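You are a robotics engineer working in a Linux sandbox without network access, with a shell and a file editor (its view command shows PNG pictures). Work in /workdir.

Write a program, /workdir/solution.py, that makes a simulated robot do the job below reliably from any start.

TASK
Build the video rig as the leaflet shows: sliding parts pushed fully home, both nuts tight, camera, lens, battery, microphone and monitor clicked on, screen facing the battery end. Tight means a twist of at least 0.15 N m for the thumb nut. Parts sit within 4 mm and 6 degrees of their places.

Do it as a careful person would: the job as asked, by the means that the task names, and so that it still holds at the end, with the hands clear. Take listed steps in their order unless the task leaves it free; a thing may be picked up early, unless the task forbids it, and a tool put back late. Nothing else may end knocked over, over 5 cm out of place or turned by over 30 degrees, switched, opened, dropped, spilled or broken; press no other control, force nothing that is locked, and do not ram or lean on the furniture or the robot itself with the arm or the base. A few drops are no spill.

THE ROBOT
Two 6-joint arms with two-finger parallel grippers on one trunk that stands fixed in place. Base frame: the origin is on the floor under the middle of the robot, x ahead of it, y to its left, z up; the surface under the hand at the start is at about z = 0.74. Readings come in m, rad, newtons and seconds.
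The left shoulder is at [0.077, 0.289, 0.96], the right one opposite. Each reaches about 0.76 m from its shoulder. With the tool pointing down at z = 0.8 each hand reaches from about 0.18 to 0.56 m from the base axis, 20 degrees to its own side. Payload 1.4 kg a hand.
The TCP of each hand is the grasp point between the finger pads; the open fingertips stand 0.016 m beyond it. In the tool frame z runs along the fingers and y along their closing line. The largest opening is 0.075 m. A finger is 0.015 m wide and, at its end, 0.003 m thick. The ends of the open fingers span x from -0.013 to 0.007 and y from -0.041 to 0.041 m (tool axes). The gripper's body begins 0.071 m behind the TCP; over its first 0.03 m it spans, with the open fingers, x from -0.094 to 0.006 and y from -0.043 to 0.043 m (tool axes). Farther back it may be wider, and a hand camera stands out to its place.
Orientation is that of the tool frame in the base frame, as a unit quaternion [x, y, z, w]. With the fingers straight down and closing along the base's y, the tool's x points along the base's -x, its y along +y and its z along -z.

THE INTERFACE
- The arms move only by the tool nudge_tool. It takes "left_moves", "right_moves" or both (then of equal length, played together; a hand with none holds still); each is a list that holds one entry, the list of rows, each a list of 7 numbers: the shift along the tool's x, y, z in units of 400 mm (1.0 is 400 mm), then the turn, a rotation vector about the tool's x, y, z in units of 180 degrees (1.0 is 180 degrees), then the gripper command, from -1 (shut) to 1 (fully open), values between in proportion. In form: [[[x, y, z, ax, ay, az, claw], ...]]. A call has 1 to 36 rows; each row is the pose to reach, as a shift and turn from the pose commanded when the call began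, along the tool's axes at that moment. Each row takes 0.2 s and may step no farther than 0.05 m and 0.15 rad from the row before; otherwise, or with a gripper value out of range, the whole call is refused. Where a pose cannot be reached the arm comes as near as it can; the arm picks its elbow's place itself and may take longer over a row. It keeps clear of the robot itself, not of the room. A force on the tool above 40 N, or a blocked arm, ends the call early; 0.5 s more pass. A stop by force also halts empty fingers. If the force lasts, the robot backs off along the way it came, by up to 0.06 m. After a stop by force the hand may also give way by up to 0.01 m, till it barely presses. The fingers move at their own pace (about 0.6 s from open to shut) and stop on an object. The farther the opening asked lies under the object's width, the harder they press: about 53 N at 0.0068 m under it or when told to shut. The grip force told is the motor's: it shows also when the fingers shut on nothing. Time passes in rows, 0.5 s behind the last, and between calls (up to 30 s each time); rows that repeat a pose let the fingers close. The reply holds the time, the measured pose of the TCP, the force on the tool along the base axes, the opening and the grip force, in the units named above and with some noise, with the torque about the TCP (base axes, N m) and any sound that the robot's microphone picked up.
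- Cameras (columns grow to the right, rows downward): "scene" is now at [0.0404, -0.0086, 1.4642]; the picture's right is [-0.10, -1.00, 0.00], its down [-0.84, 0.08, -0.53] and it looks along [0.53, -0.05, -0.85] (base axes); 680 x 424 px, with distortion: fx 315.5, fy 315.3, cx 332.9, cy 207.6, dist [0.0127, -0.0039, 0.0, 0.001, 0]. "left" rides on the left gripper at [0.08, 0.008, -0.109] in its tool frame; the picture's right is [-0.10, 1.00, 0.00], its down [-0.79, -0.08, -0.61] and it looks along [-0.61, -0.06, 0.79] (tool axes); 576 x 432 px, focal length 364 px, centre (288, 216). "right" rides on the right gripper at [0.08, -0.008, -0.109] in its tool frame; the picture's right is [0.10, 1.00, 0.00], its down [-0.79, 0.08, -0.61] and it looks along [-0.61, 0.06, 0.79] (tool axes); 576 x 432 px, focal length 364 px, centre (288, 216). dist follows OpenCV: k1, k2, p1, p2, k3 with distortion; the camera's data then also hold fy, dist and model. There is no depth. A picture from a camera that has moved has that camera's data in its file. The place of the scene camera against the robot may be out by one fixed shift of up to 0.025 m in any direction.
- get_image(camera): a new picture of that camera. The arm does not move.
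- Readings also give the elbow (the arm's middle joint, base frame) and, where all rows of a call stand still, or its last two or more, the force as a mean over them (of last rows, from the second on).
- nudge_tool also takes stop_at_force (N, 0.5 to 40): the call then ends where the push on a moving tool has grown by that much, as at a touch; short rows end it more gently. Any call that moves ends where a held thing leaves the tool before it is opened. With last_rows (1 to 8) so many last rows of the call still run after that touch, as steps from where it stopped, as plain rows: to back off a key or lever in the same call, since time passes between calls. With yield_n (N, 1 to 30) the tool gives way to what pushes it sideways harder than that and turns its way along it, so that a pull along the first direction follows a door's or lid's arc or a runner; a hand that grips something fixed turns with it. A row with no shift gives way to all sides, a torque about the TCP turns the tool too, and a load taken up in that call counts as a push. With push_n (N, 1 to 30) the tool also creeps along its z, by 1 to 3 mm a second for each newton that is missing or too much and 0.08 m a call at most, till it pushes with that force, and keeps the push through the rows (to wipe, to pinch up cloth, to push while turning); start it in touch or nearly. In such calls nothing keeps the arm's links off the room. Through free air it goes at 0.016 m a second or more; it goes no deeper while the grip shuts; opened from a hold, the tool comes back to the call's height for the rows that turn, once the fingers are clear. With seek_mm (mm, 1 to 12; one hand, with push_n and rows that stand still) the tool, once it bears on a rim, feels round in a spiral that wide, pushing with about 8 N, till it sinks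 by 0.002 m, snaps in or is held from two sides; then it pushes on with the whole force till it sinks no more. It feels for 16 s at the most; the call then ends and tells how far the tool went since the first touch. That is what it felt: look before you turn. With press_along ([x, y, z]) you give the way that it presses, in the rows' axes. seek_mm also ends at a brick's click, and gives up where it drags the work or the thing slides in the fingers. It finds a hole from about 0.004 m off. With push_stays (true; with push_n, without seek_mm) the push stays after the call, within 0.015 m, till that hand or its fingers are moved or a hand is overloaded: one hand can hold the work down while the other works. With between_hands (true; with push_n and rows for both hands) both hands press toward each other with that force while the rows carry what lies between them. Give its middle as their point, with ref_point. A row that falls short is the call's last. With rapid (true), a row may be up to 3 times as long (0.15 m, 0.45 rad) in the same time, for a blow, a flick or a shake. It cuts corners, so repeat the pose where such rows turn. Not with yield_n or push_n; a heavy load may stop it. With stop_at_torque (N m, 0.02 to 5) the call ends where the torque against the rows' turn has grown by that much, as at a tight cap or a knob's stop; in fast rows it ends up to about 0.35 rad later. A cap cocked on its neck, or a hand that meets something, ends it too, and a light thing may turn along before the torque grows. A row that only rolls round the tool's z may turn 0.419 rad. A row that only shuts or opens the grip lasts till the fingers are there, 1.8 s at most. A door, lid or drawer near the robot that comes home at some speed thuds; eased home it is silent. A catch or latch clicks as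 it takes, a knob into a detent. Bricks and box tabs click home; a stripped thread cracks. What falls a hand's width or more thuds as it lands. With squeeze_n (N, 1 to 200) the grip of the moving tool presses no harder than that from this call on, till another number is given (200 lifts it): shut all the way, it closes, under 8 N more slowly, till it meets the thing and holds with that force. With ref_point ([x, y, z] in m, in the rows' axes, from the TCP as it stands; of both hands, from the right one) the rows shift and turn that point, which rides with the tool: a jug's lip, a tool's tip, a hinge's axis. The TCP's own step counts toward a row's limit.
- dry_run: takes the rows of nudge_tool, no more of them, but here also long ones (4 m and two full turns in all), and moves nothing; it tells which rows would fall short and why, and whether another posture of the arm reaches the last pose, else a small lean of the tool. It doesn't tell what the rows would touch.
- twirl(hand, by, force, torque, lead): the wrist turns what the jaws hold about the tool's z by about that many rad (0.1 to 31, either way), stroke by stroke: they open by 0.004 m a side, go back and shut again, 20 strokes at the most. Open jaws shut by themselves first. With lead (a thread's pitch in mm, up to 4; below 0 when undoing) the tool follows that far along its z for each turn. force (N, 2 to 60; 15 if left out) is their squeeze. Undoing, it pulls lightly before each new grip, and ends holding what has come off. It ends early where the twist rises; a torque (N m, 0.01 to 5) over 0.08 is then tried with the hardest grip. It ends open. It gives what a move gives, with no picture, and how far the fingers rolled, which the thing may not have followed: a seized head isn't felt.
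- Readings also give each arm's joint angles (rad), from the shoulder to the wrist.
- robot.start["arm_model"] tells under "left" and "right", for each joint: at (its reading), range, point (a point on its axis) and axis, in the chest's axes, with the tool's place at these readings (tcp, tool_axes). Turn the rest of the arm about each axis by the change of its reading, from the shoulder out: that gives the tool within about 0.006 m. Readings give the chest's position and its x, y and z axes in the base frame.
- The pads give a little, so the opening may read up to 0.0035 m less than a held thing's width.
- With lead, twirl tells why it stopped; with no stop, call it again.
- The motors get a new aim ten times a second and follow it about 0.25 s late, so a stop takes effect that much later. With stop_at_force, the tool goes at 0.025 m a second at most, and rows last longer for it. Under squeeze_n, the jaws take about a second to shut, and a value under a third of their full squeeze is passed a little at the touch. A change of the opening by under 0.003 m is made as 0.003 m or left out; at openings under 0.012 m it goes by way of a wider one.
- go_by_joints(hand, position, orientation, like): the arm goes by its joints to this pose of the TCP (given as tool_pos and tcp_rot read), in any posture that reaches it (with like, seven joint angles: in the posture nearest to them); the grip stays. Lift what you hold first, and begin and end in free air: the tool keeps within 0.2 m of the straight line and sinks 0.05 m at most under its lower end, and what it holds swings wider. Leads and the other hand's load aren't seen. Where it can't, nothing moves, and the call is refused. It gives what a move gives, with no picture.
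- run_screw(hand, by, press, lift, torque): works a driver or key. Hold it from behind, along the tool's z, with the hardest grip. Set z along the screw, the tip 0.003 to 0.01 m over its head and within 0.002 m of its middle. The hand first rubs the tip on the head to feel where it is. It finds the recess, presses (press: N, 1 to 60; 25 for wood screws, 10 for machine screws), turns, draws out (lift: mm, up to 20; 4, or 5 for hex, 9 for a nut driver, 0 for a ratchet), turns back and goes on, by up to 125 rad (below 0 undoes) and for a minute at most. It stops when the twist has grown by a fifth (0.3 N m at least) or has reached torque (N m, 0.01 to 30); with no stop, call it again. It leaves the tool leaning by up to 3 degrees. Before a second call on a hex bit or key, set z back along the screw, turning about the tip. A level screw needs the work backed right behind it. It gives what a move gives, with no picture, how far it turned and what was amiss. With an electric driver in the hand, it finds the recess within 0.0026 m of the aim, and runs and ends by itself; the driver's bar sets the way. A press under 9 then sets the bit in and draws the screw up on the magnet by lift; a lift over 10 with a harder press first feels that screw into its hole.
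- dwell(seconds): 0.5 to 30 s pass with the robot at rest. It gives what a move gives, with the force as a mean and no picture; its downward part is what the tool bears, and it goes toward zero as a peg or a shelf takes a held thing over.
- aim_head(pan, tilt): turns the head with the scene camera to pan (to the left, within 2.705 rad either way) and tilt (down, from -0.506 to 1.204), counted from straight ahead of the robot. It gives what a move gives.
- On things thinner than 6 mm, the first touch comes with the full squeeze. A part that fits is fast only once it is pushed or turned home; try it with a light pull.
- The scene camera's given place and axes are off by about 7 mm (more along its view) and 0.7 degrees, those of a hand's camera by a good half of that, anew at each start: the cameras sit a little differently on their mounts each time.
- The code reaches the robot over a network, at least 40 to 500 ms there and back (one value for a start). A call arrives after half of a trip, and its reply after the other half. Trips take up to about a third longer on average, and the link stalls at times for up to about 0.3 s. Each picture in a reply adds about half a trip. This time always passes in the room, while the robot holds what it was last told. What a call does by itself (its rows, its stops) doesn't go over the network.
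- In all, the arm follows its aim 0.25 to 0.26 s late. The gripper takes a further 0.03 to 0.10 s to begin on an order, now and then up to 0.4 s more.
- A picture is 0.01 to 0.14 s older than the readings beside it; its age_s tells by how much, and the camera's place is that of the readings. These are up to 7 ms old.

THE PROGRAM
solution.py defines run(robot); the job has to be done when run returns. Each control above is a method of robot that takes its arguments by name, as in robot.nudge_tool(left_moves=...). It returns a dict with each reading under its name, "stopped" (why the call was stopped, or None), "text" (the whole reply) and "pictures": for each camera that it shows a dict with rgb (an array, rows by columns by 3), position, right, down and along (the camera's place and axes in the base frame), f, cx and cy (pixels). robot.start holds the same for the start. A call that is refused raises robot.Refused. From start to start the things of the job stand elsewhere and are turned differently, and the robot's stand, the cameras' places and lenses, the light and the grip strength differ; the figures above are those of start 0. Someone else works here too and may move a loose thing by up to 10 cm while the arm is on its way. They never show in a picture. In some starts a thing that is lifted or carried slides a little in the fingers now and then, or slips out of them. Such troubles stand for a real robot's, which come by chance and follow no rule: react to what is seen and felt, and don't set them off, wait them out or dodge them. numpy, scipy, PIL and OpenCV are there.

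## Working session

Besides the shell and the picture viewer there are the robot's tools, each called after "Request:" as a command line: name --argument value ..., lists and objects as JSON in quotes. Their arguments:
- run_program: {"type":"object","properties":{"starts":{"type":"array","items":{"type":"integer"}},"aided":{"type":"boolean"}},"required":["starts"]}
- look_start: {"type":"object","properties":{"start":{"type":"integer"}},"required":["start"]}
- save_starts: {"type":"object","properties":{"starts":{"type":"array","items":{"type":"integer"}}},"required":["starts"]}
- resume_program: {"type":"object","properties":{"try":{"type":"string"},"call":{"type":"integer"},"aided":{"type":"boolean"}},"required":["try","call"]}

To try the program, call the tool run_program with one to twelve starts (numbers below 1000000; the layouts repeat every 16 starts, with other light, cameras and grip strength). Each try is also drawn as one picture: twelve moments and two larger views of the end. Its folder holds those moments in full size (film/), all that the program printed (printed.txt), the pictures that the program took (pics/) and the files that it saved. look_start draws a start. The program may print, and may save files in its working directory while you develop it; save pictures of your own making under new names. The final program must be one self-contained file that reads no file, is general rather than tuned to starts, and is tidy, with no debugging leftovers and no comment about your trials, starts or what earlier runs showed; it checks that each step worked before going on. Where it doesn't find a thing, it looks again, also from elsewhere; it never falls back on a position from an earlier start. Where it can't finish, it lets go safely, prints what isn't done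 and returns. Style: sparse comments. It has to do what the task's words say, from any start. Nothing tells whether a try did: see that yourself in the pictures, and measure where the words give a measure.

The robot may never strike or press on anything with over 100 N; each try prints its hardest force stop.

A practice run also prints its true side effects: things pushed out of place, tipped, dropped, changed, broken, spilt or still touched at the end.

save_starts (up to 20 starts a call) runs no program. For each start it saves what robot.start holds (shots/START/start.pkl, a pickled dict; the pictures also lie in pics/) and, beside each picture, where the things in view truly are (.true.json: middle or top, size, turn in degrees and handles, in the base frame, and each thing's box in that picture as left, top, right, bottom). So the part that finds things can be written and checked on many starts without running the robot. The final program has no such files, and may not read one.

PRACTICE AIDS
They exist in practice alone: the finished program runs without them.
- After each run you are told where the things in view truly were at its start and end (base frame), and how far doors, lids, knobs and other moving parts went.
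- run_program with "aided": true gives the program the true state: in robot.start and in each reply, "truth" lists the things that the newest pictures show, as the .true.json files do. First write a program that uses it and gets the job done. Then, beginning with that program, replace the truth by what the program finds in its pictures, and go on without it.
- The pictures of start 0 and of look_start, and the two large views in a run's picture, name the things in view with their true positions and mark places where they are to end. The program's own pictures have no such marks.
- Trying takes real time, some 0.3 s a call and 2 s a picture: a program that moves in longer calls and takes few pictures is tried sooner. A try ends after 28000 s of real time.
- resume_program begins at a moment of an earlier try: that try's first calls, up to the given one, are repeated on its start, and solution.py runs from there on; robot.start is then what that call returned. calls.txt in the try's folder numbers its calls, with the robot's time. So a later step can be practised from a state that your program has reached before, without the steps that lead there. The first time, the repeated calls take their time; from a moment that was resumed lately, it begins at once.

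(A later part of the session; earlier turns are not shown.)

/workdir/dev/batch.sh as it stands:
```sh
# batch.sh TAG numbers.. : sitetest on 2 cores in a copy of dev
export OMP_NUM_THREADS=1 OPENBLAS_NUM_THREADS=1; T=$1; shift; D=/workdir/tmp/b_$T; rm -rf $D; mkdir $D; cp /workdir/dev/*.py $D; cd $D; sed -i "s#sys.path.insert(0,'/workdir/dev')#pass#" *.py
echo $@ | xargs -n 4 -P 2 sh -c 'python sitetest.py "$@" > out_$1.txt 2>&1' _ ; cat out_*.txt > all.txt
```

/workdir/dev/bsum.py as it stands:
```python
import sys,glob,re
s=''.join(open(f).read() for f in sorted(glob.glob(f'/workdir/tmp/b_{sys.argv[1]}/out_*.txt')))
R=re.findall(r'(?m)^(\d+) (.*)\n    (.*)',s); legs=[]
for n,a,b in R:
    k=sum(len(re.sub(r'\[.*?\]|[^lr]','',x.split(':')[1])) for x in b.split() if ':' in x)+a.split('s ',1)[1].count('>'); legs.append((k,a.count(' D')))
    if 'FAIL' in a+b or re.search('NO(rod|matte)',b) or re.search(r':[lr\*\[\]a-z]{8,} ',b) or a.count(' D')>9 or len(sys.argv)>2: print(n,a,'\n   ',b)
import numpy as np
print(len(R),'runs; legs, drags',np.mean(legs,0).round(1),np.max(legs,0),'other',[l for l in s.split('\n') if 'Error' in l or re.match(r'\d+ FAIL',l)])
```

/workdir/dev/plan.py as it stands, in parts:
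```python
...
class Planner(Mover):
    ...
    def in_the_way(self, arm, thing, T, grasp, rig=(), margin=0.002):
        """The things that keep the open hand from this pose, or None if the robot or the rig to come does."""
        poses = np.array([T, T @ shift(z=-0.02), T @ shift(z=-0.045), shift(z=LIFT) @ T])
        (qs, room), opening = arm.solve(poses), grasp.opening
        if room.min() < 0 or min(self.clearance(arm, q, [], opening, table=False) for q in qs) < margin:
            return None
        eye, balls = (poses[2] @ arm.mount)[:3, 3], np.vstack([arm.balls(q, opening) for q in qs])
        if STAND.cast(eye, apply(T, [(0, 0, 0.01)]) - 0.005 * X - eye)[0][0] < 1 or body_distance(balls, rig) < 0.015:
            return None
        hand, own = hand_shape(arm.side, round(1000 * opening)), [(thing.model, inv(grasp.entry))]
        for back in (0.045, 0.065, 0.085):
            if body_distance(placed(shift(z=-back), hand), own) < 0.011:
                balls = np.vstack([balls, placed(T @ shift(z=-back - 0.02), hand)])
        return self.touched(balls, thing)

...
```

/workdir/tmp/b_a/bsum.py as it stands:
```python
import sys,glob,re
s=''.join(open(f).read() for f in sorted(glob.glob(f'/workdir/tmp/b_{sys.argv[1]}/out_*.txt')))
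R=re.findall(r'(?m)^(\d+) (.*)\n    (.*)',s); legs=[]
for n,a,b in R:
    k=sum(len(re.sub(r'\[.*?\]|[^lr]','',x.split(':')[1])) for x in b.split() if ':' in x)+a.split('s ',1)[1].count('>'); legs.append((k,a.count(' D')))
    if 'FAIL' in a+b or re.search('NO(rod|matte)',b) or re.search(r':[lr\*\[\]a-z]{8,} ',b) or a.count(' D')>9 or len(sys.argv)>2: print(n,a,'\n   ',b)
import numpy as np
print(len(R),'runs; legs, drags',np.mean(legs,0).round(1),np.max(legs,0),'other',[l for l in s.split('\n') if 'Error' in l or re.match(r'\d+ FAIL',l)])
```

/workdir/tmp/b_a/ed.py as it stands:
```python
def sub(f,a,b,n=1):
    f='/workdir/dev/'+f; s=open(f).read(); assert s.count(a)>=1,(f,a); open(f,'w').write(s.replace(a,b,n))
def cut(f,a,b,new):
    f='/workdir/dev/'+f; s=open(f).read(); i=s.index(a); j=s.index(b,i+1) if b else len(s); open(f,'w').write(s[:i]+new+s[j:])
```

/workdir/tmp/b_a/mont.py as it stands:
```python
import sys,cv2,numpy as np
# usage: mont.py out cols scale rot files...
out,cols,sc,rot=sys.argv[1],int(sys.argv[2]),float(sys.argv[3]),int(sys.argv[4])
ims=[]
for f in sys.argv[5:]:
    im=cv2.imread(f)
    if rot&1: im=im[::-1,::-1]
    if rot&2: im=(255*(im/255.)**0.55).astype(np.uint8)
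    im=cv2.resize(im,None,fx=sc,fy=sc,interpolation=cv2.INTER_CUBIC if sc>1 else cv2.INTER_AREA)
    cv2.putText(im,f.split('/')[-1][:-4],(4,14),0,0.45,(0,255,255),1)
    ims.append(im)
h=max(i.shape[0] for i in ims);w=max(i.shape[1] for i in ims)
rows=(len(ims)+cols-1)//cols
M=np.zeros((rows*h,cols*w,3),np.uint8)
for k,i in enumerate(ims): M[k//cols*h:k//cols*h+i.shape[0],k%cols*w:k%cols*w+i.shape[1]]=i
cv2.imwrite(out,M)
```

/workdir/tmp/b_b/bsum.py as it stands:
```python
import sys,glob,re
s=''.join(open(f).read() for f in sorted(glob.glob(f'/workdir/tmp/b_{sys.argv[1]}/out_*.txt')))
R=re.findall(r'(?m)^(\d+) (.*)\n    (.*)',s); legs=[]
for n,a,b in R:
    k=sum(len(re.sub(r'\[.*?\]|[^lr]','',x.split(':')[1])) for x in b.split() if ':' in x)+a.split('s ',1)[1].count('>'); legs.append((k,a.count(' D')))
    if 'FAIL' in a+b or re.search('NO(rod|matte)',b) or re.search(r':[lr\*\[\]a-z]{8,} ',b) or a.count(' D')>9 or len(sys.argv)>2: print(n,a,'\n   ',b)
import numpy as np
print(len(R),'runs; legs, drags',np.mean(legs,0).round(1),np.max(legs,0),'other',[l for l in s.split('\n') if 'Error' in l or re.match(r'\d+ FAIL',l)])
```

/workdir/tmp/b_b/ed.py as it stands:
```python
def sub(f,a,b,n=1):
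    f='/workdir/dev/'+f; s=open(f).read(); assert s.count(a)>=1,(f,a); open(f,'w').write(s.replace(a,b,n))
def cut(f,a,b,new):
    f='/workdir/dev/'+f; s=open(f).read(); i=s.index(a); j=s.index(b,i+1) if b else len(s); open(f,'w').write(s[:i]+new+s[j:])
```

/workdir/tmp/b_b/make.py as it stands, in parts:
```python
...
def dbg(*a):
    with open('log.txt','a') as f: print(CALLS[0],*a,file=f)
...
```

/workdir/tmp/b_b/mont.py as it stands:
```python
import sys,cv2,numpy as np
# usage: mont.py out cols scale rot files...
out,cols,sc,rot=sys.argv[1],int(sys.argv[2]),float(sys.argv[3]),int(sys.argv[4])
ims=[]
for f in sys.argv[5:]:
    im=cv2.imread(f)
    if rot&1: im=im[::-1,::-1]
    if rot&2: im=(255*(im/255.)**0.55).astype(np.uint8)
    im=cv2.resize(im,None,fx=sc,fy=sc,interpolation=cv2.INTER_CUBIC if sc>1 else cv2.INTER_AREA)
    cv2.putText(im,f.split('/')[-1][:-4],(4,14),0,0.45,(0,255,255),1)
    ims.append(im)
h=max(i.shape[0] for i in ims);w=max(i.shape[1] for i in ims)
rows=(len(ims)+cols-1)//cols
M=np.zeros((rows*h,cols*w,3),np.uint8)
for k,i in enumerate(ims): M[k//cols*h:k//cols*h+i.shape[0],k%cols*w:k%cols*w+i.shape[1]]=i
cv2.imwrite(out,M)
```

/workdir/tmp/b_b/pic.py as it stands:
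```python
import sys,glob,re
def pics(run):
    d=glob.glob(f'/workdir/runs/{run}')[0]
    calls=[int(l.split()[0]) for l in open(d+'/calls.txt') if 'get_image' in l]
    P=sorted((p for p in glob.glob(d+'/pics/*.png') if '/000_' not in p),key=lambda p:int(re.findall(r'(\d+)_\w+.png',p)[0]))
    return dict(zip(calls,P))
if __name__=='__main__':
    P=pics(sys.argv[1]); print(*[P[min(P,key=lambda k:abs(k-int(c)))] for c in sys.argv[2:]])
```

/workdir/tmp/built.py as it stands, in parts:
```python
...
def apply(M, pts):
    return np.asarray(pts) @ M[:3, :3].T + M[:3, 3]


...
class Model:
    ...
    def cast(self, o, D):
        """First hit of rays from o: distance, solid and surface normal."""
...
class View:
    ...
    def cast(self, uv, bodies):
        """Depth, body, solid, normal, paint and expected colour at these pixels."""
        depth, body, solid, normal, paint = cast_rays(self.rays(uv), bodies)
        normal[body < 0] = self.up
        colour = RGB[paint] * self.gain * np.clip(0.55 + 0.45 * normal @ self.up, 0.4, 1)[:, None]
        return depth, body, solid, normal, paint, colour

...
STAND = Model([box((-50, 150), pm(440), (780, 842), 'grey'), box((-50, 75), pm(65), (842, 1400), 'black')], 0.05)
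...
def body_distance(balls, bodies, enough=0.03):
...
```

```bash
cd /workdir/dev && python mont.py /workdir/tmp/m.png 3 0.75 0 $(python pic.py 059_start136 749 754 773 775 778 830 877 882 885); cat build.py
```

```text
from ground import *

# Shifts of the aim across the way, and how wide the part is stirred there.
PECKS = np.array([(0, 0, 4), (0, 0, 8), (0, 4, 8), (0, -4, 8), (0, 0, 8), (4, 0, 8), (-4, 0, 8)]) / 1000


def vagueness(view, model, M, others, point):
    """The variances of a model's pose at a point that a view like this would leave."""
    e, info, A = Edges(view, model, M, others, 2, 300), np.linalg.inv(spread(0.003, 0.02)), adjoint(shift(*-point))
    if e.n >= 8:
        J = e.offsets(M)[1] / np.sqrt(1 + 0.4 * np.bincount(e.group)[e.group, None])
        info += J.T @ J
    return np.diag(A @ np.linalg.inv(info) @ A.T)


class Fitter(Preparer):
    """Looks at the rig, and gets a held part into its seat there."""

    def rig(self, *without):
        return rig_model(tuple(step for step in STEPS if step in self.done and step not in without))

    def beside_rig(self, view):
        return self.bodies(*(t for t in self.things if self.base in (t, t.carrier)), view=view)

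    def find(self, thing, views, last=None):
        """With parts on it, the base is looked for as the rig, and only around its last spot."""
        if thing is not self.base or not self.done:
            return super().find(thing, views, last)
        model, matches = self.rig(), []
        for view, (x, y, yaw) in itertools.product(views[-3:], RNG.normal(size=(30, 3)) * [0.04, 0.04, 0.2]):
            M = inv(view.pose) @ last.M @ pose(rz(yaw), (x, y, 0))
            matches.append(Match(view, model, M, doubt(view, model, M, 0.012, 0.1), self.bodies(view=view)))
        best = max(matches, key=lambda m: m.quality * min(m.shown, 0.6))
        if best.quality * min(best.shown, 0.6) > 0.16:
            self.lay(thing, best.place)
        return thing.known

    def vantage(self, arm, step, T):
        """A tool pose near T from which the rig shows well past the hand and its load."""
        thing = arm.held
        held, load, found = [(thing.model, inv(arm.mount) @ thing.offset)], skin_balls(thing.model, thing.offset), []
        for move in itertools.product((-0.12, -0.06, 0, 0.06, 0.12), (-0.1, -0.05, 0, 0.05, 0.1), (0.01, 0.05)):
            q, room = arm.solve(shift(*move) @ T)
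            if room > 0.02 and self.clearance(arm, q, self.bodies(thing), load=load) > 0.012:
                M = inv(arm.at(q) @ arm.mount) @ self.base.M
                variances = vagueness(arm.glance, self.rig(), M, held, step.mouth)
                found.append((variances @ [1, 1, 1, 0.01, 0.01, 0.01] + 5e-5 * np.dot(move, move), move))
        return shift(*min(found, default=(0, 0.01 * Z))[1]) @ T

    def overlook(self, thing, step):
        """Takes an empty hand to where it sees well how deep a part sits on the rig."""
        B, point, found = self.base.M, apply(thing.offset, thing.model.centre), []
        for arm in self.arms:
            poses = [pose(rexp(RNG.normal(size=3) * 0.25) @ rz(RNG.uniform(-PI, PI)) @ DOWN, thing.centre)
                     @ shift(*RNG.uniform((-0.07, -0.08, -0.2), (0.07, 0.08, -0.07))) for _ in range(150)]
            qs, room = arm.solve(poses)
            for q in qs[room > 0.06][:30]:
                if self.clearance(arm, q, self.bodies(), FULL) > 0.022:
                    M = inv(arm.at(q) @ arm.mount) @ B
                    rig, part = (self.rig(step), M), (thing.model, M @ thing.offset)
                    variances = (vagueness(arm.bare, *rig, [part], point)
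                                 + vagueness(arm.bare, *part, [rig], thing.model.centre))
                    found.append((variances[:3] @ np.abs(step.way) * (1 + 0.5 * arm.parked), arm, q))
        if not found:
            raise Trouble(f'no hand can look at the {step.name}')
        _, arm, q = min(found, key=lambda f: f[0])
        dbg('  overlook', arm.side, round(np.sqrt(_) * 1000, 2), len(found))
        arm.opening = 0
        self.travel(arm, arm.at(q), True)
        return arm

    def see_rig(self, view, model, parts=()):
        """The rig's match in this view, or None. The parts are on the rig, but not in its model."""
        M = inv(view.pose) @ self.base.M
        others, matches = [(t.model, M @ t.offset) for t in parts] + self.beside_rig(view), []
        for slide, spin in ((0.003, 0.025), (0.012, 0.1)):
            matches.append(Match(view, model, M, doubt(view, model, M, slide, spin), others))
            if matches[-1].score > 0.45:
                break
        match = max(matches, key=lambda m: m.score - 0.08 * matches.index(m))
        dbg('  rig', f'{match.score:.2f} {match.colours:.2f}', match.n, twist_between(M, match.M) * 1000, len(matches)); parts or shot(view, [(model, match.M)] + others)
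        if match.score < 0.28 or match.colours < 0.5:
            return None
        if np.trace(match.cov[3:, 3:]) < 0.015 ** 2:
            self.lay(self.base, match.place)
            self.base.carrier.add(match)
            adjust(self.arms, self.spots)
            self.site = self.base.M
        return match

    def see_host(self, view, step, B):
        """The rig's pose as the part that takes the new one shows it, given that it is close to B."""
        host, rest = (rig_model(tuple(s for s in self.done if (s.name == step.host) == k), (step.host == 'base') == k)
                      for k in (True, False))
        M, A = inv(view.pose) @ B, adjoint(shift(*step.mouth))
        others = [(rest, M)] * bool(rest) + self.beside_rig(view)
        fit = Fit(view, host, M, A @ spread(0.001, 0.004) @ A.T, others)
        dbg('  host', f'{fit.score:.2f}', fit.n, twist_between(M @ shift(*step.mouth), fit.M @ shift(*step.mouth)) * 1000); shot(view, [(host, fit.M)] + others)
        return view.pose @ fit.M

    def see_fitted(self, arm, thing, step):
        """Measures how deep a part sits on the rig. Returns the rig's pose as this hand sees it, or None."""
        view, model = arm.view(), self.rig(step)
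        rig = self.see_rig(view, model, [thing])
        M = rig.M if rig else inv(view.pose) @ self.base.M
        A, way = adjoint(inv(thing.offset)), np.r_[step.way, 0, 0, 0] * (0.01 if step.depth > 0.03 else 0.005)
        cov = rig.cov if rig else doubt(view, model, M, 0.003, 0.02)
        cov = A @ cov @ A.T + spread(0.0007, 0.008) + np.outer(way, way)
        part = Match(view, thing.model, M @ thing.offset, cov, [(model, M)] + self.beside_rig(view))
        twist = twist_between(M @ thing.offset, part.M)
        depth = self.depth(thing, step, self.base.M) + np.linalg.norm(way) * way @ np.linalg.solve(cov, twist)
        dbg('  fitted', step.name, f'{part.score:.2f} {part.colours:.2f} {part.shown:.2f} depth {depth * 1000:.1f} of {step.depth * 1000}', twist * 1000); shot(view, [(model, M), (thing.model, part.M)])
        if part.score * part.colours < 0.25:
            return None
        thing.ride(self.base, step.at(min(depth, step.depth + 0.002)))
        return part.place @ inv(thing.offset)

    def depth(self, thing, step, B):
        """How far the part's leading point is past the mouth of its seat."""
        return (apply(inv(B) @ thing.M, step.lead) - step.mouth) @ step.way

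    def poise(self, arm, step, B, aside=np.zeros(3), within=0.0007):
        offset = arm.held.offset
        arm.settle(B @ shift(*aside) @ step.at(-0.005) @ inv(offset), within, apply(offset, step.lead))

    def push(self, arm, thing, step, B, depth, force, aside=np.zeros(3), rows=4, wiggle=0.5, stir=0.0):
        """Aims the part at a depth with a force on top, stirs it so wide, and tells how deep it is then."""
        M, lead = B @ shift(*aside) @ step.at(depth) @ shift(*step.lead), thing.offset @ shift(*step.lead)
        axes, poses = np.array([Y, np.cross(step.way, Y), step.way]), []
        for k, p in enumerate(spiral(stir)):
            rock = np.linalg.norm(p) * np.array([2.5 * np.sin(1.7 * k), 2.5 * np.cos(1.7 * k), 5 * np.sin(1.25 * k)])
            poses.append(M @ pose(rexp(rock @ axes), p @ axes) @ inv(lead))
        # The filter holds the matte box home while it goes in.
        load = force * step.way + 4 * X * (step.name == 'filter' and force > 0 and depth > 0.01)
        arm.lean(M @ inv(lead), B[:3, :3] @ load, lead[:3, 3], rows, wiggle, poses)
        dbg('  push', round(depth * 1000, 1), force, (apply(inv(B) @ thing.M, step.lead) - step.mouth) * 1000, rlog((inv(B) @ thing.M)[:3, :3]) * 1000, arm.force @ B[:3, :3])
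        return self.depth(thing, step, B) - FLEX * force

    def peck(self, arm, step, B, aside, stir):
        """Brings the part up to the mouth of its seat, pushes lightly, and tells how deep it gets."""
        arm.slide(B @ shift(*aside) @ step.at(0.002) @ inv(arm.held.offset), shake=True)
        if stir:
            depth = np.clip(self.depth(arm.held, step, B), 0, 0.002)
            self.push(arm, arm.held, step, B, depth, 2.3, aside, 3, stir=stir)
        return self.push(arm, arm.held, step, B, 0.005, 3, aside, 6)

    def threads(self, arm, step, B):
        """Gives the nut a first turn, and tells whether it withstands a light pull then."""
        thing, B = arm.held, B @ shift(*(apply(inv(B) @ arm.held.M, step.lead) - step.mouth) * [1, 1, 0])
        arm.slide(B @ step.at(0.005) @ step.twist @ inv(thing.offset), 0.028)
        thing.offset = thing.offset @ inv(step.twist)
        before = self.push(arm, thing, step, B, 0.002, 1)
        if before - self.push(arm, thing, step, B, before - 0.002, -3) < 0.0012:
            return True
        thing.offset = thing.offset @ step.twist
        arm.slide(B @ step.at(-0.005) @ inv(thing.offset), 0.028)
        return False

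    def enter(self, arm, step, anchor):
        thing = arm.held
        sight = unit(step.mouth - (step.at(0) @ inv(thing.offset) @ arm.mount)[:3, 3])
        hand = placed(step.at(0) @ inv(thing.offset), hand_shape(arm.side, round(1000 * arm.width)))
        side = max(pm(unit(np.cross(step.way, sight))),
                   key=lambda s: body_distance(hand, [(self.rig(), shift(*-0.007 * s))]))
        rim = {'filter': 0.007 * X * np.sign(side[0] + 1e-9), 'nut': 0.006 * side}.get(step.name, 0.007 * side)
        for attempt, (u, v, stir) in enumerate(PECKS):
            if attempt % 4 == 0:
                self.poise(arm, step, anchor, rim, 0.0012)
                view = arm.view()
                self.check_hold(arm, view)
                B = self.see_host(view, step, anchor)
                # A touch on the rim tells how far the picture misjudges the distance.
                likely, error = 3 * sight * (sight @ step.way) + step.way, self.peck(arm, step, B, rim, 0)
                B = B @ shift(*likely * np.clip(error, -0.004, 0.003) / (likely @ step.way))
                B = B @ shift(*step.way * min(error + 0.004, 0))
                self.push(arm, thing, step, B, -0.005, 0, rim, 3, 0)
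            aside = u * side + v * np.cross(step.way, side)
            self.poise(arm, step, B, aside)
            depth = self.peck(arm, step, B, aside, stir)
            if 0.0008 < depth < step.caught:
                depth = self.push(arm, thing, step, B, 0.005, 6, rows=2, stir=0.004)
            if depth > step.caught and (step.name != 'nut' or self.threads(arm, step, B)):
                return B
            self.push(arm, thing, step, B, -0.005, 0, aside, 3, 0)
        raise Trouble(f'the {step.name} does not go on')

    def drive(self, arm, thing, step, B, depth):
        """Slides the part on to this depth, harder and with some rocking where it lags. Tells how deep it gets."""
        reached, force, stuck = self.depth(thing, step, B), 2, False
        while reached < depth - 0.002 and force <= min(step.force, 12):
            aim, before = min(reached + 0.02, depth), reached
            reached = self.push(arm, thing, step, B, aim, force, rows=int((aim - reached) / 0.003) + 2,
                                stir=0.003 * (stuck and reached < depth - 0.005))
            stuck = reached < before + 0.003
            force += 2 * (stuck or reached < aim - 0.008)
        return reached

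    def bring(self, arm, step):
        thing, back = arm.held, inv(arm.grasp.turn)
        thing.offset, arm.seat, *arm.origins = (M @ back for M in (thing.offset, arm.seat, *arm.origins))
        self.travel(arm, self.vantage(arm, step, self.base.M @ step.at(-0.012) @ inv(thing.offset)), True)
        view = arm.view()
        self.check_hold(arm, view)
        rig = self.see_rig(view, self.rig())
        if not rig:
            raise Missing(self.base)
        hand = placed(step.at(step.held) @ inv(thing.offset), hand_shape(arm.side, round(1000 * arm.width)))
        if body_distance(hand, [(self.rig(), np.eye(4))]) < -0.0015:
            raise Trouble(f'the {step.name} has slid in the fingers')
        B = self.see_host(view, step, rig.place)
        self.travel(arm, B @ step.at(-0.012) @ inv(thing.offset))
        return B
```

View /workdir/tmp/m.png

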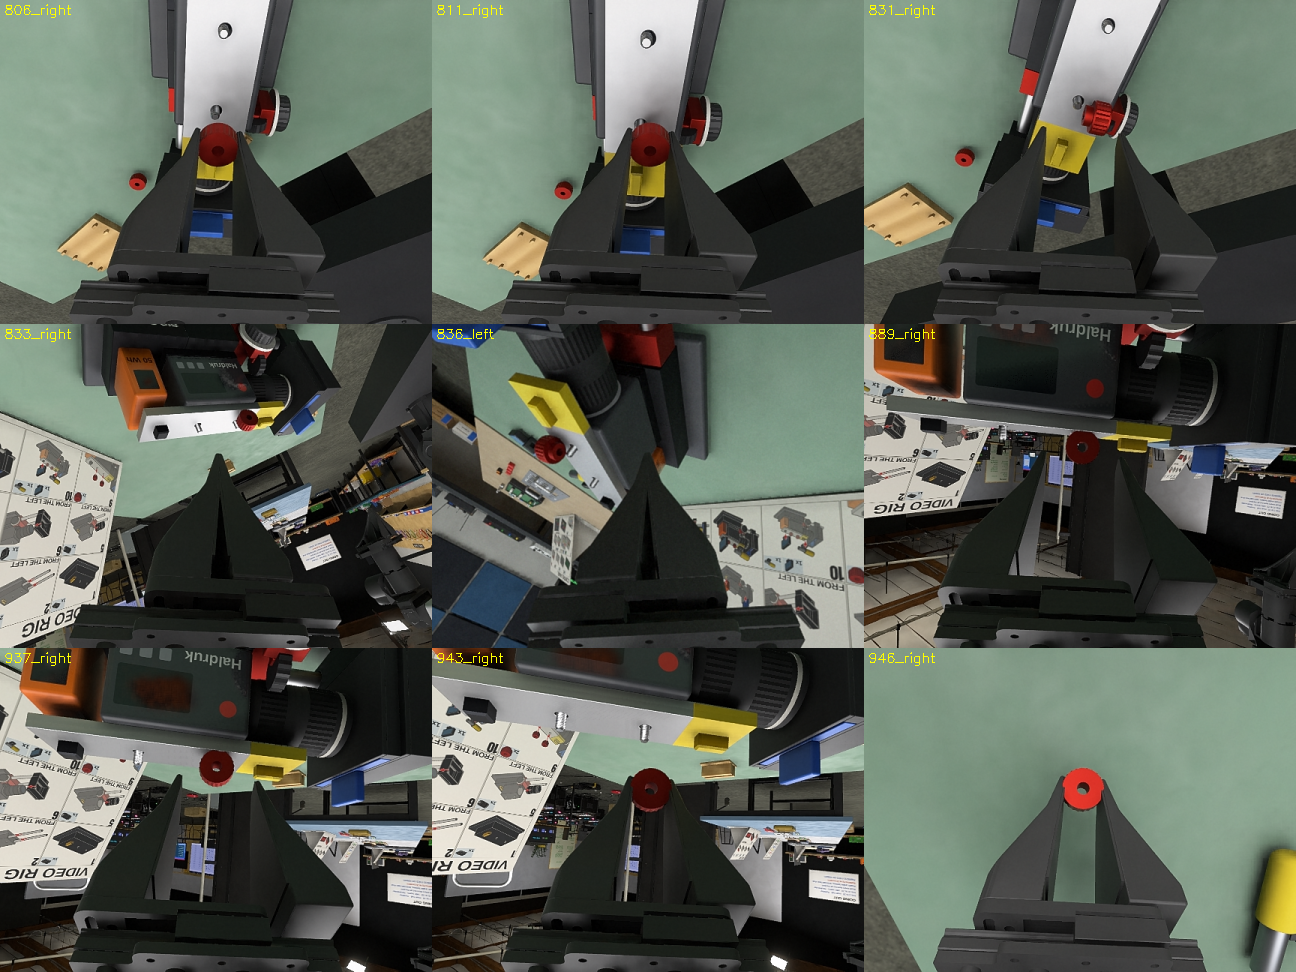

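```bash
cd /workdir/dev && export OMP_NUM_THREADS=1 OPENBLAS_NUM_THREADS=1; python - <<'E'
from ed import *
sub('plan.py',"""        if STAND.cast(eye, apply(T, [(0, 0, 0.01)]) - 0.005 * X - eye)[0][0] < 1 or body_distance(balls, rig) < 0.015:
""","""        sight = apply(T, [(0, 0, 0.01)]) - np.clip(2 * margin, 0.005, 0.02) * X - eye
        if STAND.cast(eye, sight)[0][0] < 1 or body_distance(balls, rig) < 0.015:
""")
E
(bash batch.sh r61 0 1 2 3 4 5 6 7 8 9 10 11 12 13 14 15 >/dev/null 2>&1 &) ; grep -c truly /workdir/runs/059_start132/printed.txt; cat /workdir/runs/059_start132/printed.txt | cut -c1-200; ls /workdir/runs/059_start132/film; ls | grep -i -E "check|verif|truth|end"
```

```text
0
The rig is built.
00_0s.png
01_62s.png
02_159s.png
03_239s.png
04_387s.png
05_599s.png
06_932s.png
07_1217s.png
08_1499s.png
09_1760s.png
10_2173s.png
11_2543s.png
truths16.pkl
```

```bash
cd /workdir/dev; cmp /workdir/solution.py /workdir/bak/solution059.py && echo "solution = 059"; diff /workdir/bak/dev059/plan.py plan.py; diff /workdir/bak/dev059/grasps.py grasps.py; pgrep -fa sitetest | head; ls /workdir/tmp/b_r61/out_* ; python bsum.py r61
cat > endcheck.py <<'E'
# endcheck.py file : offsets of the parts from their median place on the rig; lines: start, base x y yaw, then x y of rod, rod, focus, matte, filter, plate, camera, lens, battery, mic, monitor (mm)
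import sys,numpy as np
A=np.loadtxt(sys.argv[1]); N='rod rod focus matte filter plate camera lens battery mic monitor'.split(); out=[]
for r in A:
    P=r[4:].reshape(-1,2)-r[1:3]; u=-P[:2].mean(0); u/=np.linalg.norm(u); Q=P@np.array([u,[-u[1],u[0]]]).T
    Q[:2]=Q[:2][np.argsort(Q[:2,1])]; out.append(Q)
out=np.array(out); med=np.median(out,0); print({n:m.round(1).tolist() for n,m in zip(N,med)})
for r,Q in zip(A,out): d=np.linalg.norm(Q-med,axis=1); print(int(r[0]),d.round(1),'worst',N[d.argmax()])
E
cat > /workdir/tmp/e059.txt <<'E'
132 382 -18 -90 352 95 412 95 368 74 382 155 383 144 382 15 382 15 383 93 382 -60 381 92 383 -53
133 423 -107 -67 352 -15 408 8 375 -29 357 52 361 41 411 -77 411 -77 381 -5 440 -146 381 -6 436 -140
134 328 -2 -102 380 102 321 114 332 90 363 167 361 155 334 29 334 29 350 106 319 -44 352 104 318 -37
136 446 -56 -43 384 43 343 -1 369 -4 320 62 328 55 421 -34 422 -33 365 20 477 -85 365 20 471 -80
137 398 -82 -120 427 30 479 1 430 4 483 68 477 58 414 -54 414 -54 452 14 377 -119 452 13 380 -113
138 332 -124 -69 319 -8 263 -30 285 -44 269 37 274 27 320 -93 320 -94 292 -21 347 -163 293 -20 343 -157
139 346 -85 -122 430 -4 379 27 381 0 436 62 429 53 363 -57 363 -57 403 10 323 -121 404 9 327 -115
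140 401 -87 -102 453 17 395 29 406 5 436 82 433 69 408 -55 408 -55 424 21 393 -129 425 20 393 -122
141 363 -79 -98 408 29 349 37 361 13 387 92 385 81 367 -47 368 -47 379 31 357 -121 378 29 357 -114
E
python endcheck.py /workdir/tmp/e059.txt
```

```text
solution = 059
104c104,105
<         if STAND.cast(eye, apply(T, [(0, 0, 0.01)]) - 0.005 * X - eye)[0][0] < 1 or body_distance(balls, rig) < 0.015:
---
>         sight = apply(T, [(0, 0, 0.01)]) - np.clip(2 * margin, 0.005, 0.02) * X - eye
>         if STAND.cast(eye, sight)[0][0] < 1 or body_distance(balls, rig) < 0.015:
92c92
<     + rolled([(26, 0, 36.3)], 19.8, ROUND, (-30, -15, 0, 15, 30), 5, 0.33)
---
>     + rolled([(26, 0, 36.3)], 19.8, ROUND, (-30, -15, 0, 15, 30), 7.5, 0.33)
93a94,95
>     + rolled([(26, 0, 36.3)], 19.8, ROUND, (42,), 9, 1)
>     + rolled([(26, 0, 36.3)], 19.8, pm(68) + pm(113), (-45, -30, -15, 0, 15, 30, 45), 5, TOW)
13508 xargs -n 4 -P 2 sh -c python sitetest.py "$@" > out_$1.txt 2>&1 _
13515 sh -c python sitetest.py "$@" > out_$1.txt 2>&1 _ 12 13 14 15
/workdir/tmp/b_r61/out_0.txt
/workdir/tmp/b_r61/out_12.txt
/workdir/tmp/b_r61/out_4.txt
/workdir/tmp/b_r61/out_8.txt
15 runs; legs, drags [23.7  4. ] [26  7] other []
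{'rod': [-112.8, 30.0], 'focus': [-90.9, -14.4], 'matte': [-172.6, 0.3], 'filter': [-161.0, 0.0], 'plate': [-32.8, 0.0], 'camera': [-32.4, 0.2], 'lens': [-110.5, 0.3], 'battery': [42.5, -0.1], 'mic': [-109.6, 0.4], 'monitor': [35.5, -0.7]}
132 [0.3 0.2 1.1 0.5 1.4 0.2 0.6 0.9 0.5 1.4 1.7] worst monitor
133 [0.5 0.9 0.5 0.5 0.8 0.6 0.3 0.2 0.8 0.5 0. ] worst rod
134 [0.4 0.5 0.1 0.1 1.  1.2 1.  0.5 0.5 2.2 2.3] worst monitor
136 [0.2 0.1 0.8 0.  1.1 1.1 0.9 0.6 0.1 1.4 0.9] worst mic
137 [0.9 0.7 0.3 0.2 0.3 0.5 0.1 0.6 0.  0.4 0.4] worst rod
138 [0.1 0.1 0.7 0.5 1.1 0.5 0.5 0.1 0.8 1.8 1.3] worst mic
139 [0.3 0.2 0.3 0.5 0.6 0.  0.4 0.8 0.9 1.  0. ] worst mic
140 [0.5 0.5 0.5 0.6 1.9 0.3 0.4 0.1 0.9 1.2 0.4] worst filter
141 [0.4 0.4 0.2 0.1 0.5 0.7 0.4 0.8 0.1 0.7 0.5] worst lens
```

```bash
cd /workdir/dev && export OMP_NUM_THREADS=1 OPENBLAS_NUM_THREADS=1; cat > ends.py <<'E'
import sys,glob,cv2,numpy as np
ims=[]
for d in sorted(glob.glob(f'/workdir/runs/{sys.argv[1]}_start*')):
    im=cv2.imread(sorted(glob.glob(d+'/film/11_*'))[0]); h=cv2.cvtColor(im,cv2.COLOR_BGR2HSV)
    m=(h[...,0]>22)&(h[...,0]<33)&(h[...,1]>150)&(h[...,2]>110); H,W=m.shape; m[:int(H*.25)]=0; m[:,:int(W*.2)]=0; m[:,int(W*.72):]=0; m[int(H*.8):]=0
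    y,x=np.median(np.argwhere(m),0).astype(int) if m.any() else (H//2,W//2)
    c=cv2.resize(im[max(y-50,0):y+55,max(x-45,0):x+115],(480,315),interpolation=cv2.INTER_CUBIC); cv2.putText(c,d[-3:],(4,18),0,0.6,(0,255,255),2); ims.append(c)
while len(ims)%3: ims.append(0*ims[0])
cv2.imwrite('/workdir/tmp/m.png',np.vstack([np.hstack(ims[i:i+3]) for i in range(0,len(ims),3)]))
E
python ends.py 059; python make.py; (timeout 400 python stub.py 7 1 0 2>&1 | tail -2); python bsum.py r61
```

```text
unused ['_', 'run']
twice {'AGREES', 'PAINT', 'CLASSES'}
undefined set()
3088 lines; over 120: 0
STOPPED the nut is not fast
7 calls 4627 done 9 unsure [] 55
16 runs; legs, drags [23.7  4. ] [26  7] other []
```

View /workdir/tmp/m.png

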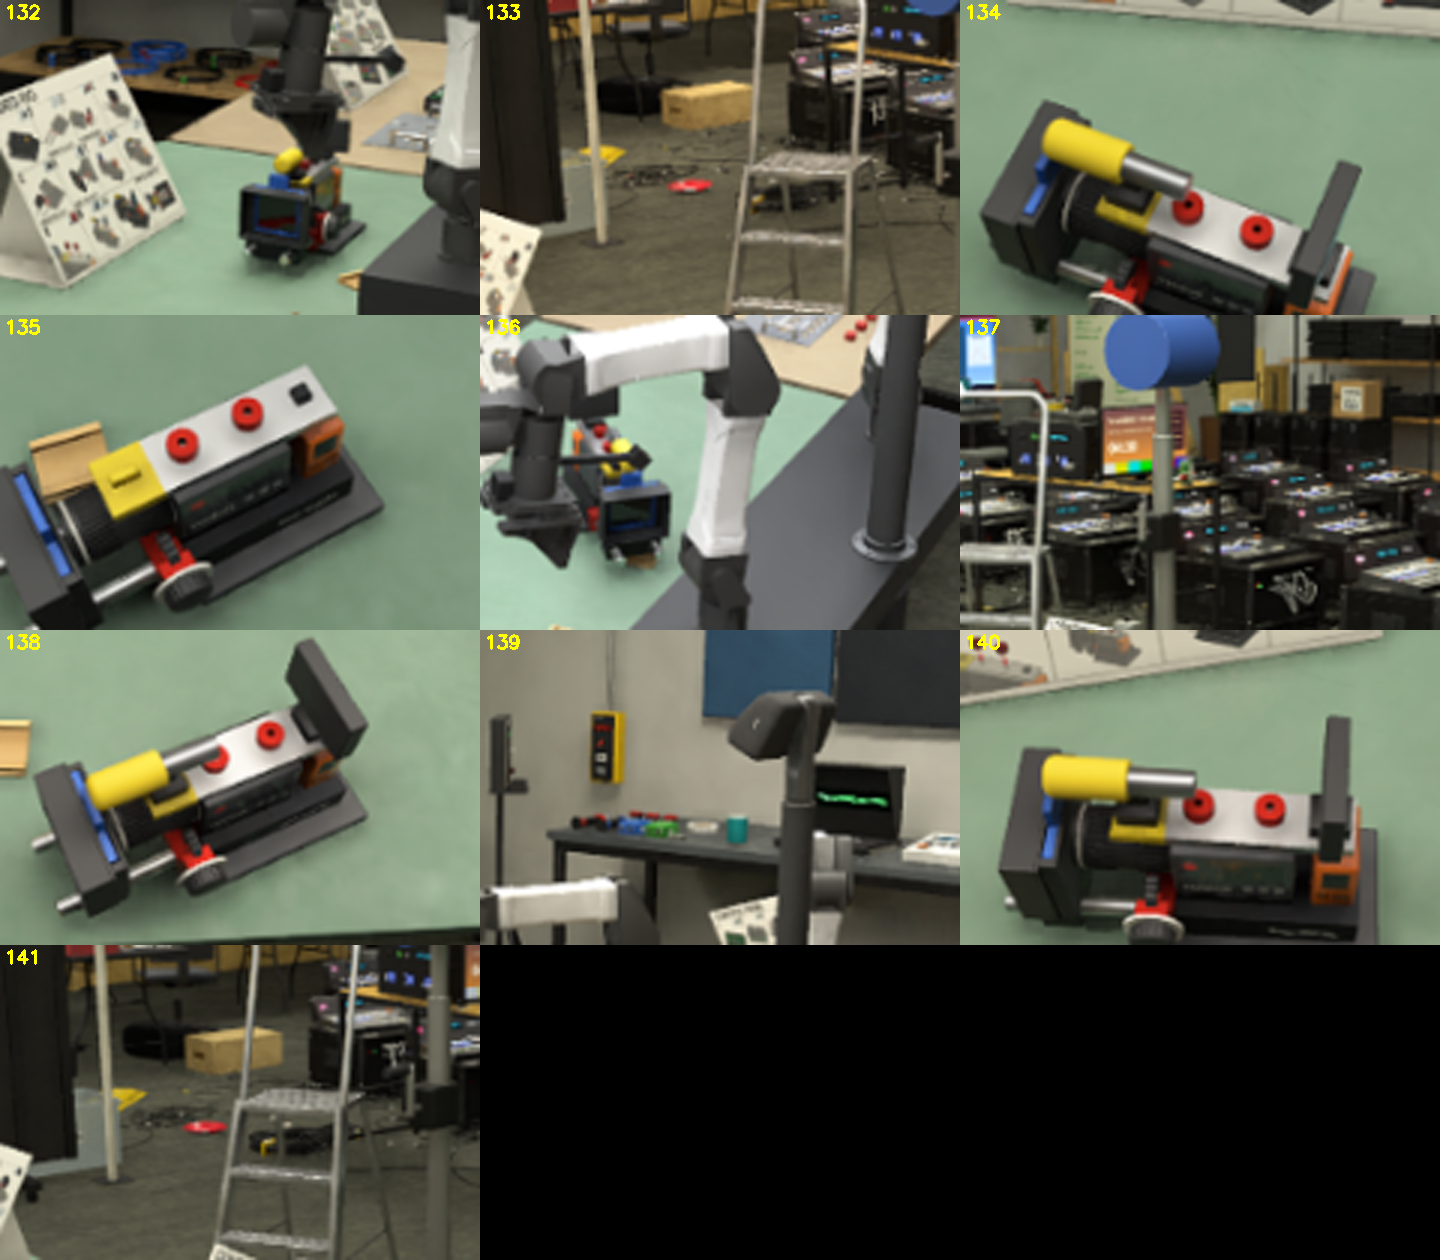

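```bash
cd /workdir/dev && cat > ends.py <<'E'
# ends.py RUN starts.. : late hand picture that shows the top of the rig best
import sys,glob,cv2,numpy as np,re
ims=[]
for s in sys.argv[2:]:
    d=f'/workdir/runs/{sys.argv[1]}_start{s}'; P=sorted(glob.glob(d+'/pics/*.png'),key=lambda p:int(re.findall(r'(\d+)_\w+.png',p)[0]))[-9:]; best=(-1,None)
    for p in P:
        im=cv2.imread(p); h=cv2.cvtColor(im,cv2.COLOR_BGR2HSV); m=(((h[...,0]<6)|(h[...,0]>172))&(h[...,1]>150)&(h[...,2]>50)).astype(np.uint8)
        n,l,st,c=cv2.connectedComponentsWithStats(m); a=sorted([x[4] for x in st[1:] if x[4]>0.55*max(x[2],x[3])**2])[::-1]
        sc=a[1] if len(a)>1 else 0
        if sc>best[0]: best=(sc,im,p)
    c=cv2.resize(best[1],(432,324),interpolation=cv2.INTER_AREA); cv2.putText(c,s+' '+best[2].split('/')[-1],(4,18),0,0.5,(0,255,255),1); ims.append(c)
while len(ims)%3: ims.append(0*ims[0])
cv2.imwrite('/workdir/tmp/m.png',np.vstack([np.hstack(ims[i:i+3]) for i in range(0,len(ims),3)]))
E
python ends.py 059 132 133 136 137 139 141
```

```text
(no output)
```

View /workdir/tmp/m.png

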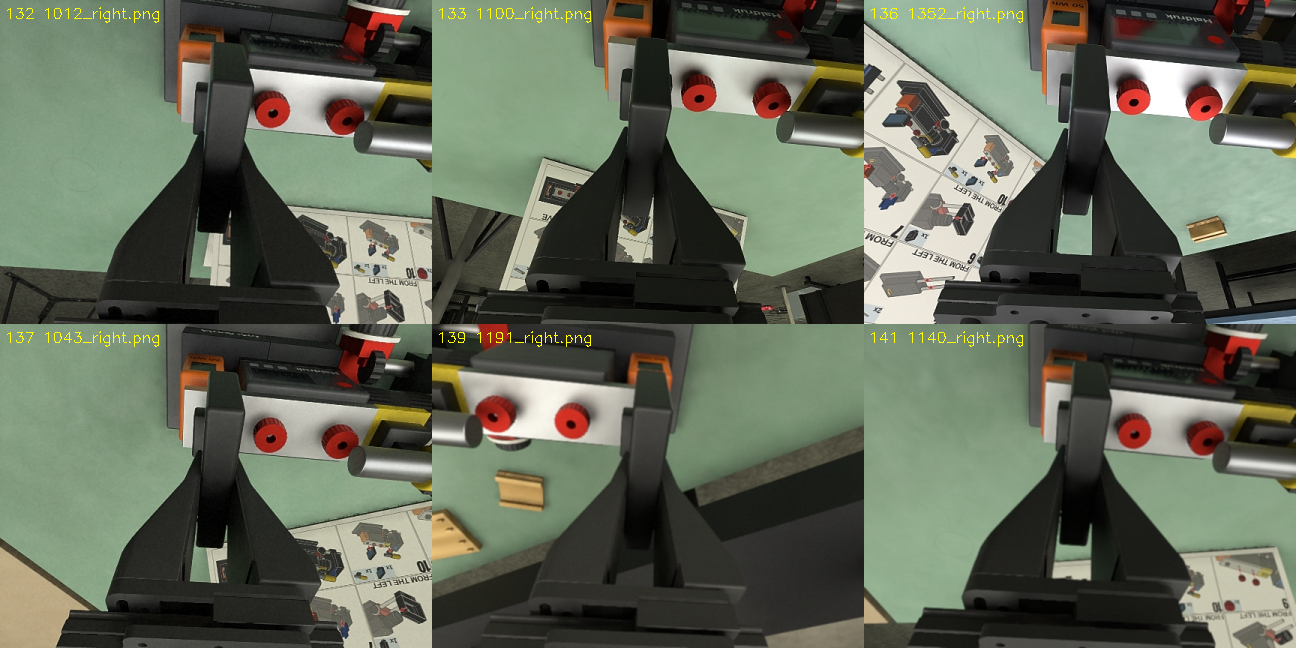

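```bash
cd /workdir && cp tmp/built.py solution.py && cp solution.py bak/solution061.py && mkdir -p bak/dev061 && cp dev/*.py bak/dev061/ && grep -c "dbg(" solution.py; diff bak/solution059.py solution.py
```

```text
0
1852c1852
<     + rolled([(26, 0, 36.3)], 19.8, ROUND, (-30, -15, 0, 15, 30), 5, 0.33)
---
>     + rolled([(26, 0, 36.3)], 19.8, ROUND, (-30, -15, 0, 15, 30), 7.5, 0.33)
1853a1854,1855
>     + rolled([(26, 0, 36.3)], 19.8, ROUND, (42,), 9, 1)
>     + rolled([(26, 0, 36.3)], 19.8, pm(68) + pm(113), (-45, -30, -15, 0, 15, 30, 45), 5, TOW)
2047c2049,2050
<         if STAND.cast(eye, apply(T, [(0, 0, 0.01)]) - 0.005 * X - eye)[0][0] < 1 or body_distance(balls, rig) < 0.015:
---
>         sight = apply(T, [(0, 0, 0.01)]) - np.clip(2 * margin, 0.005, 0.02) * X - eye
>         if STAND.cast(eye, sight)[0][0] < 1 or body_distance(balls, rig) < 0.015:
```

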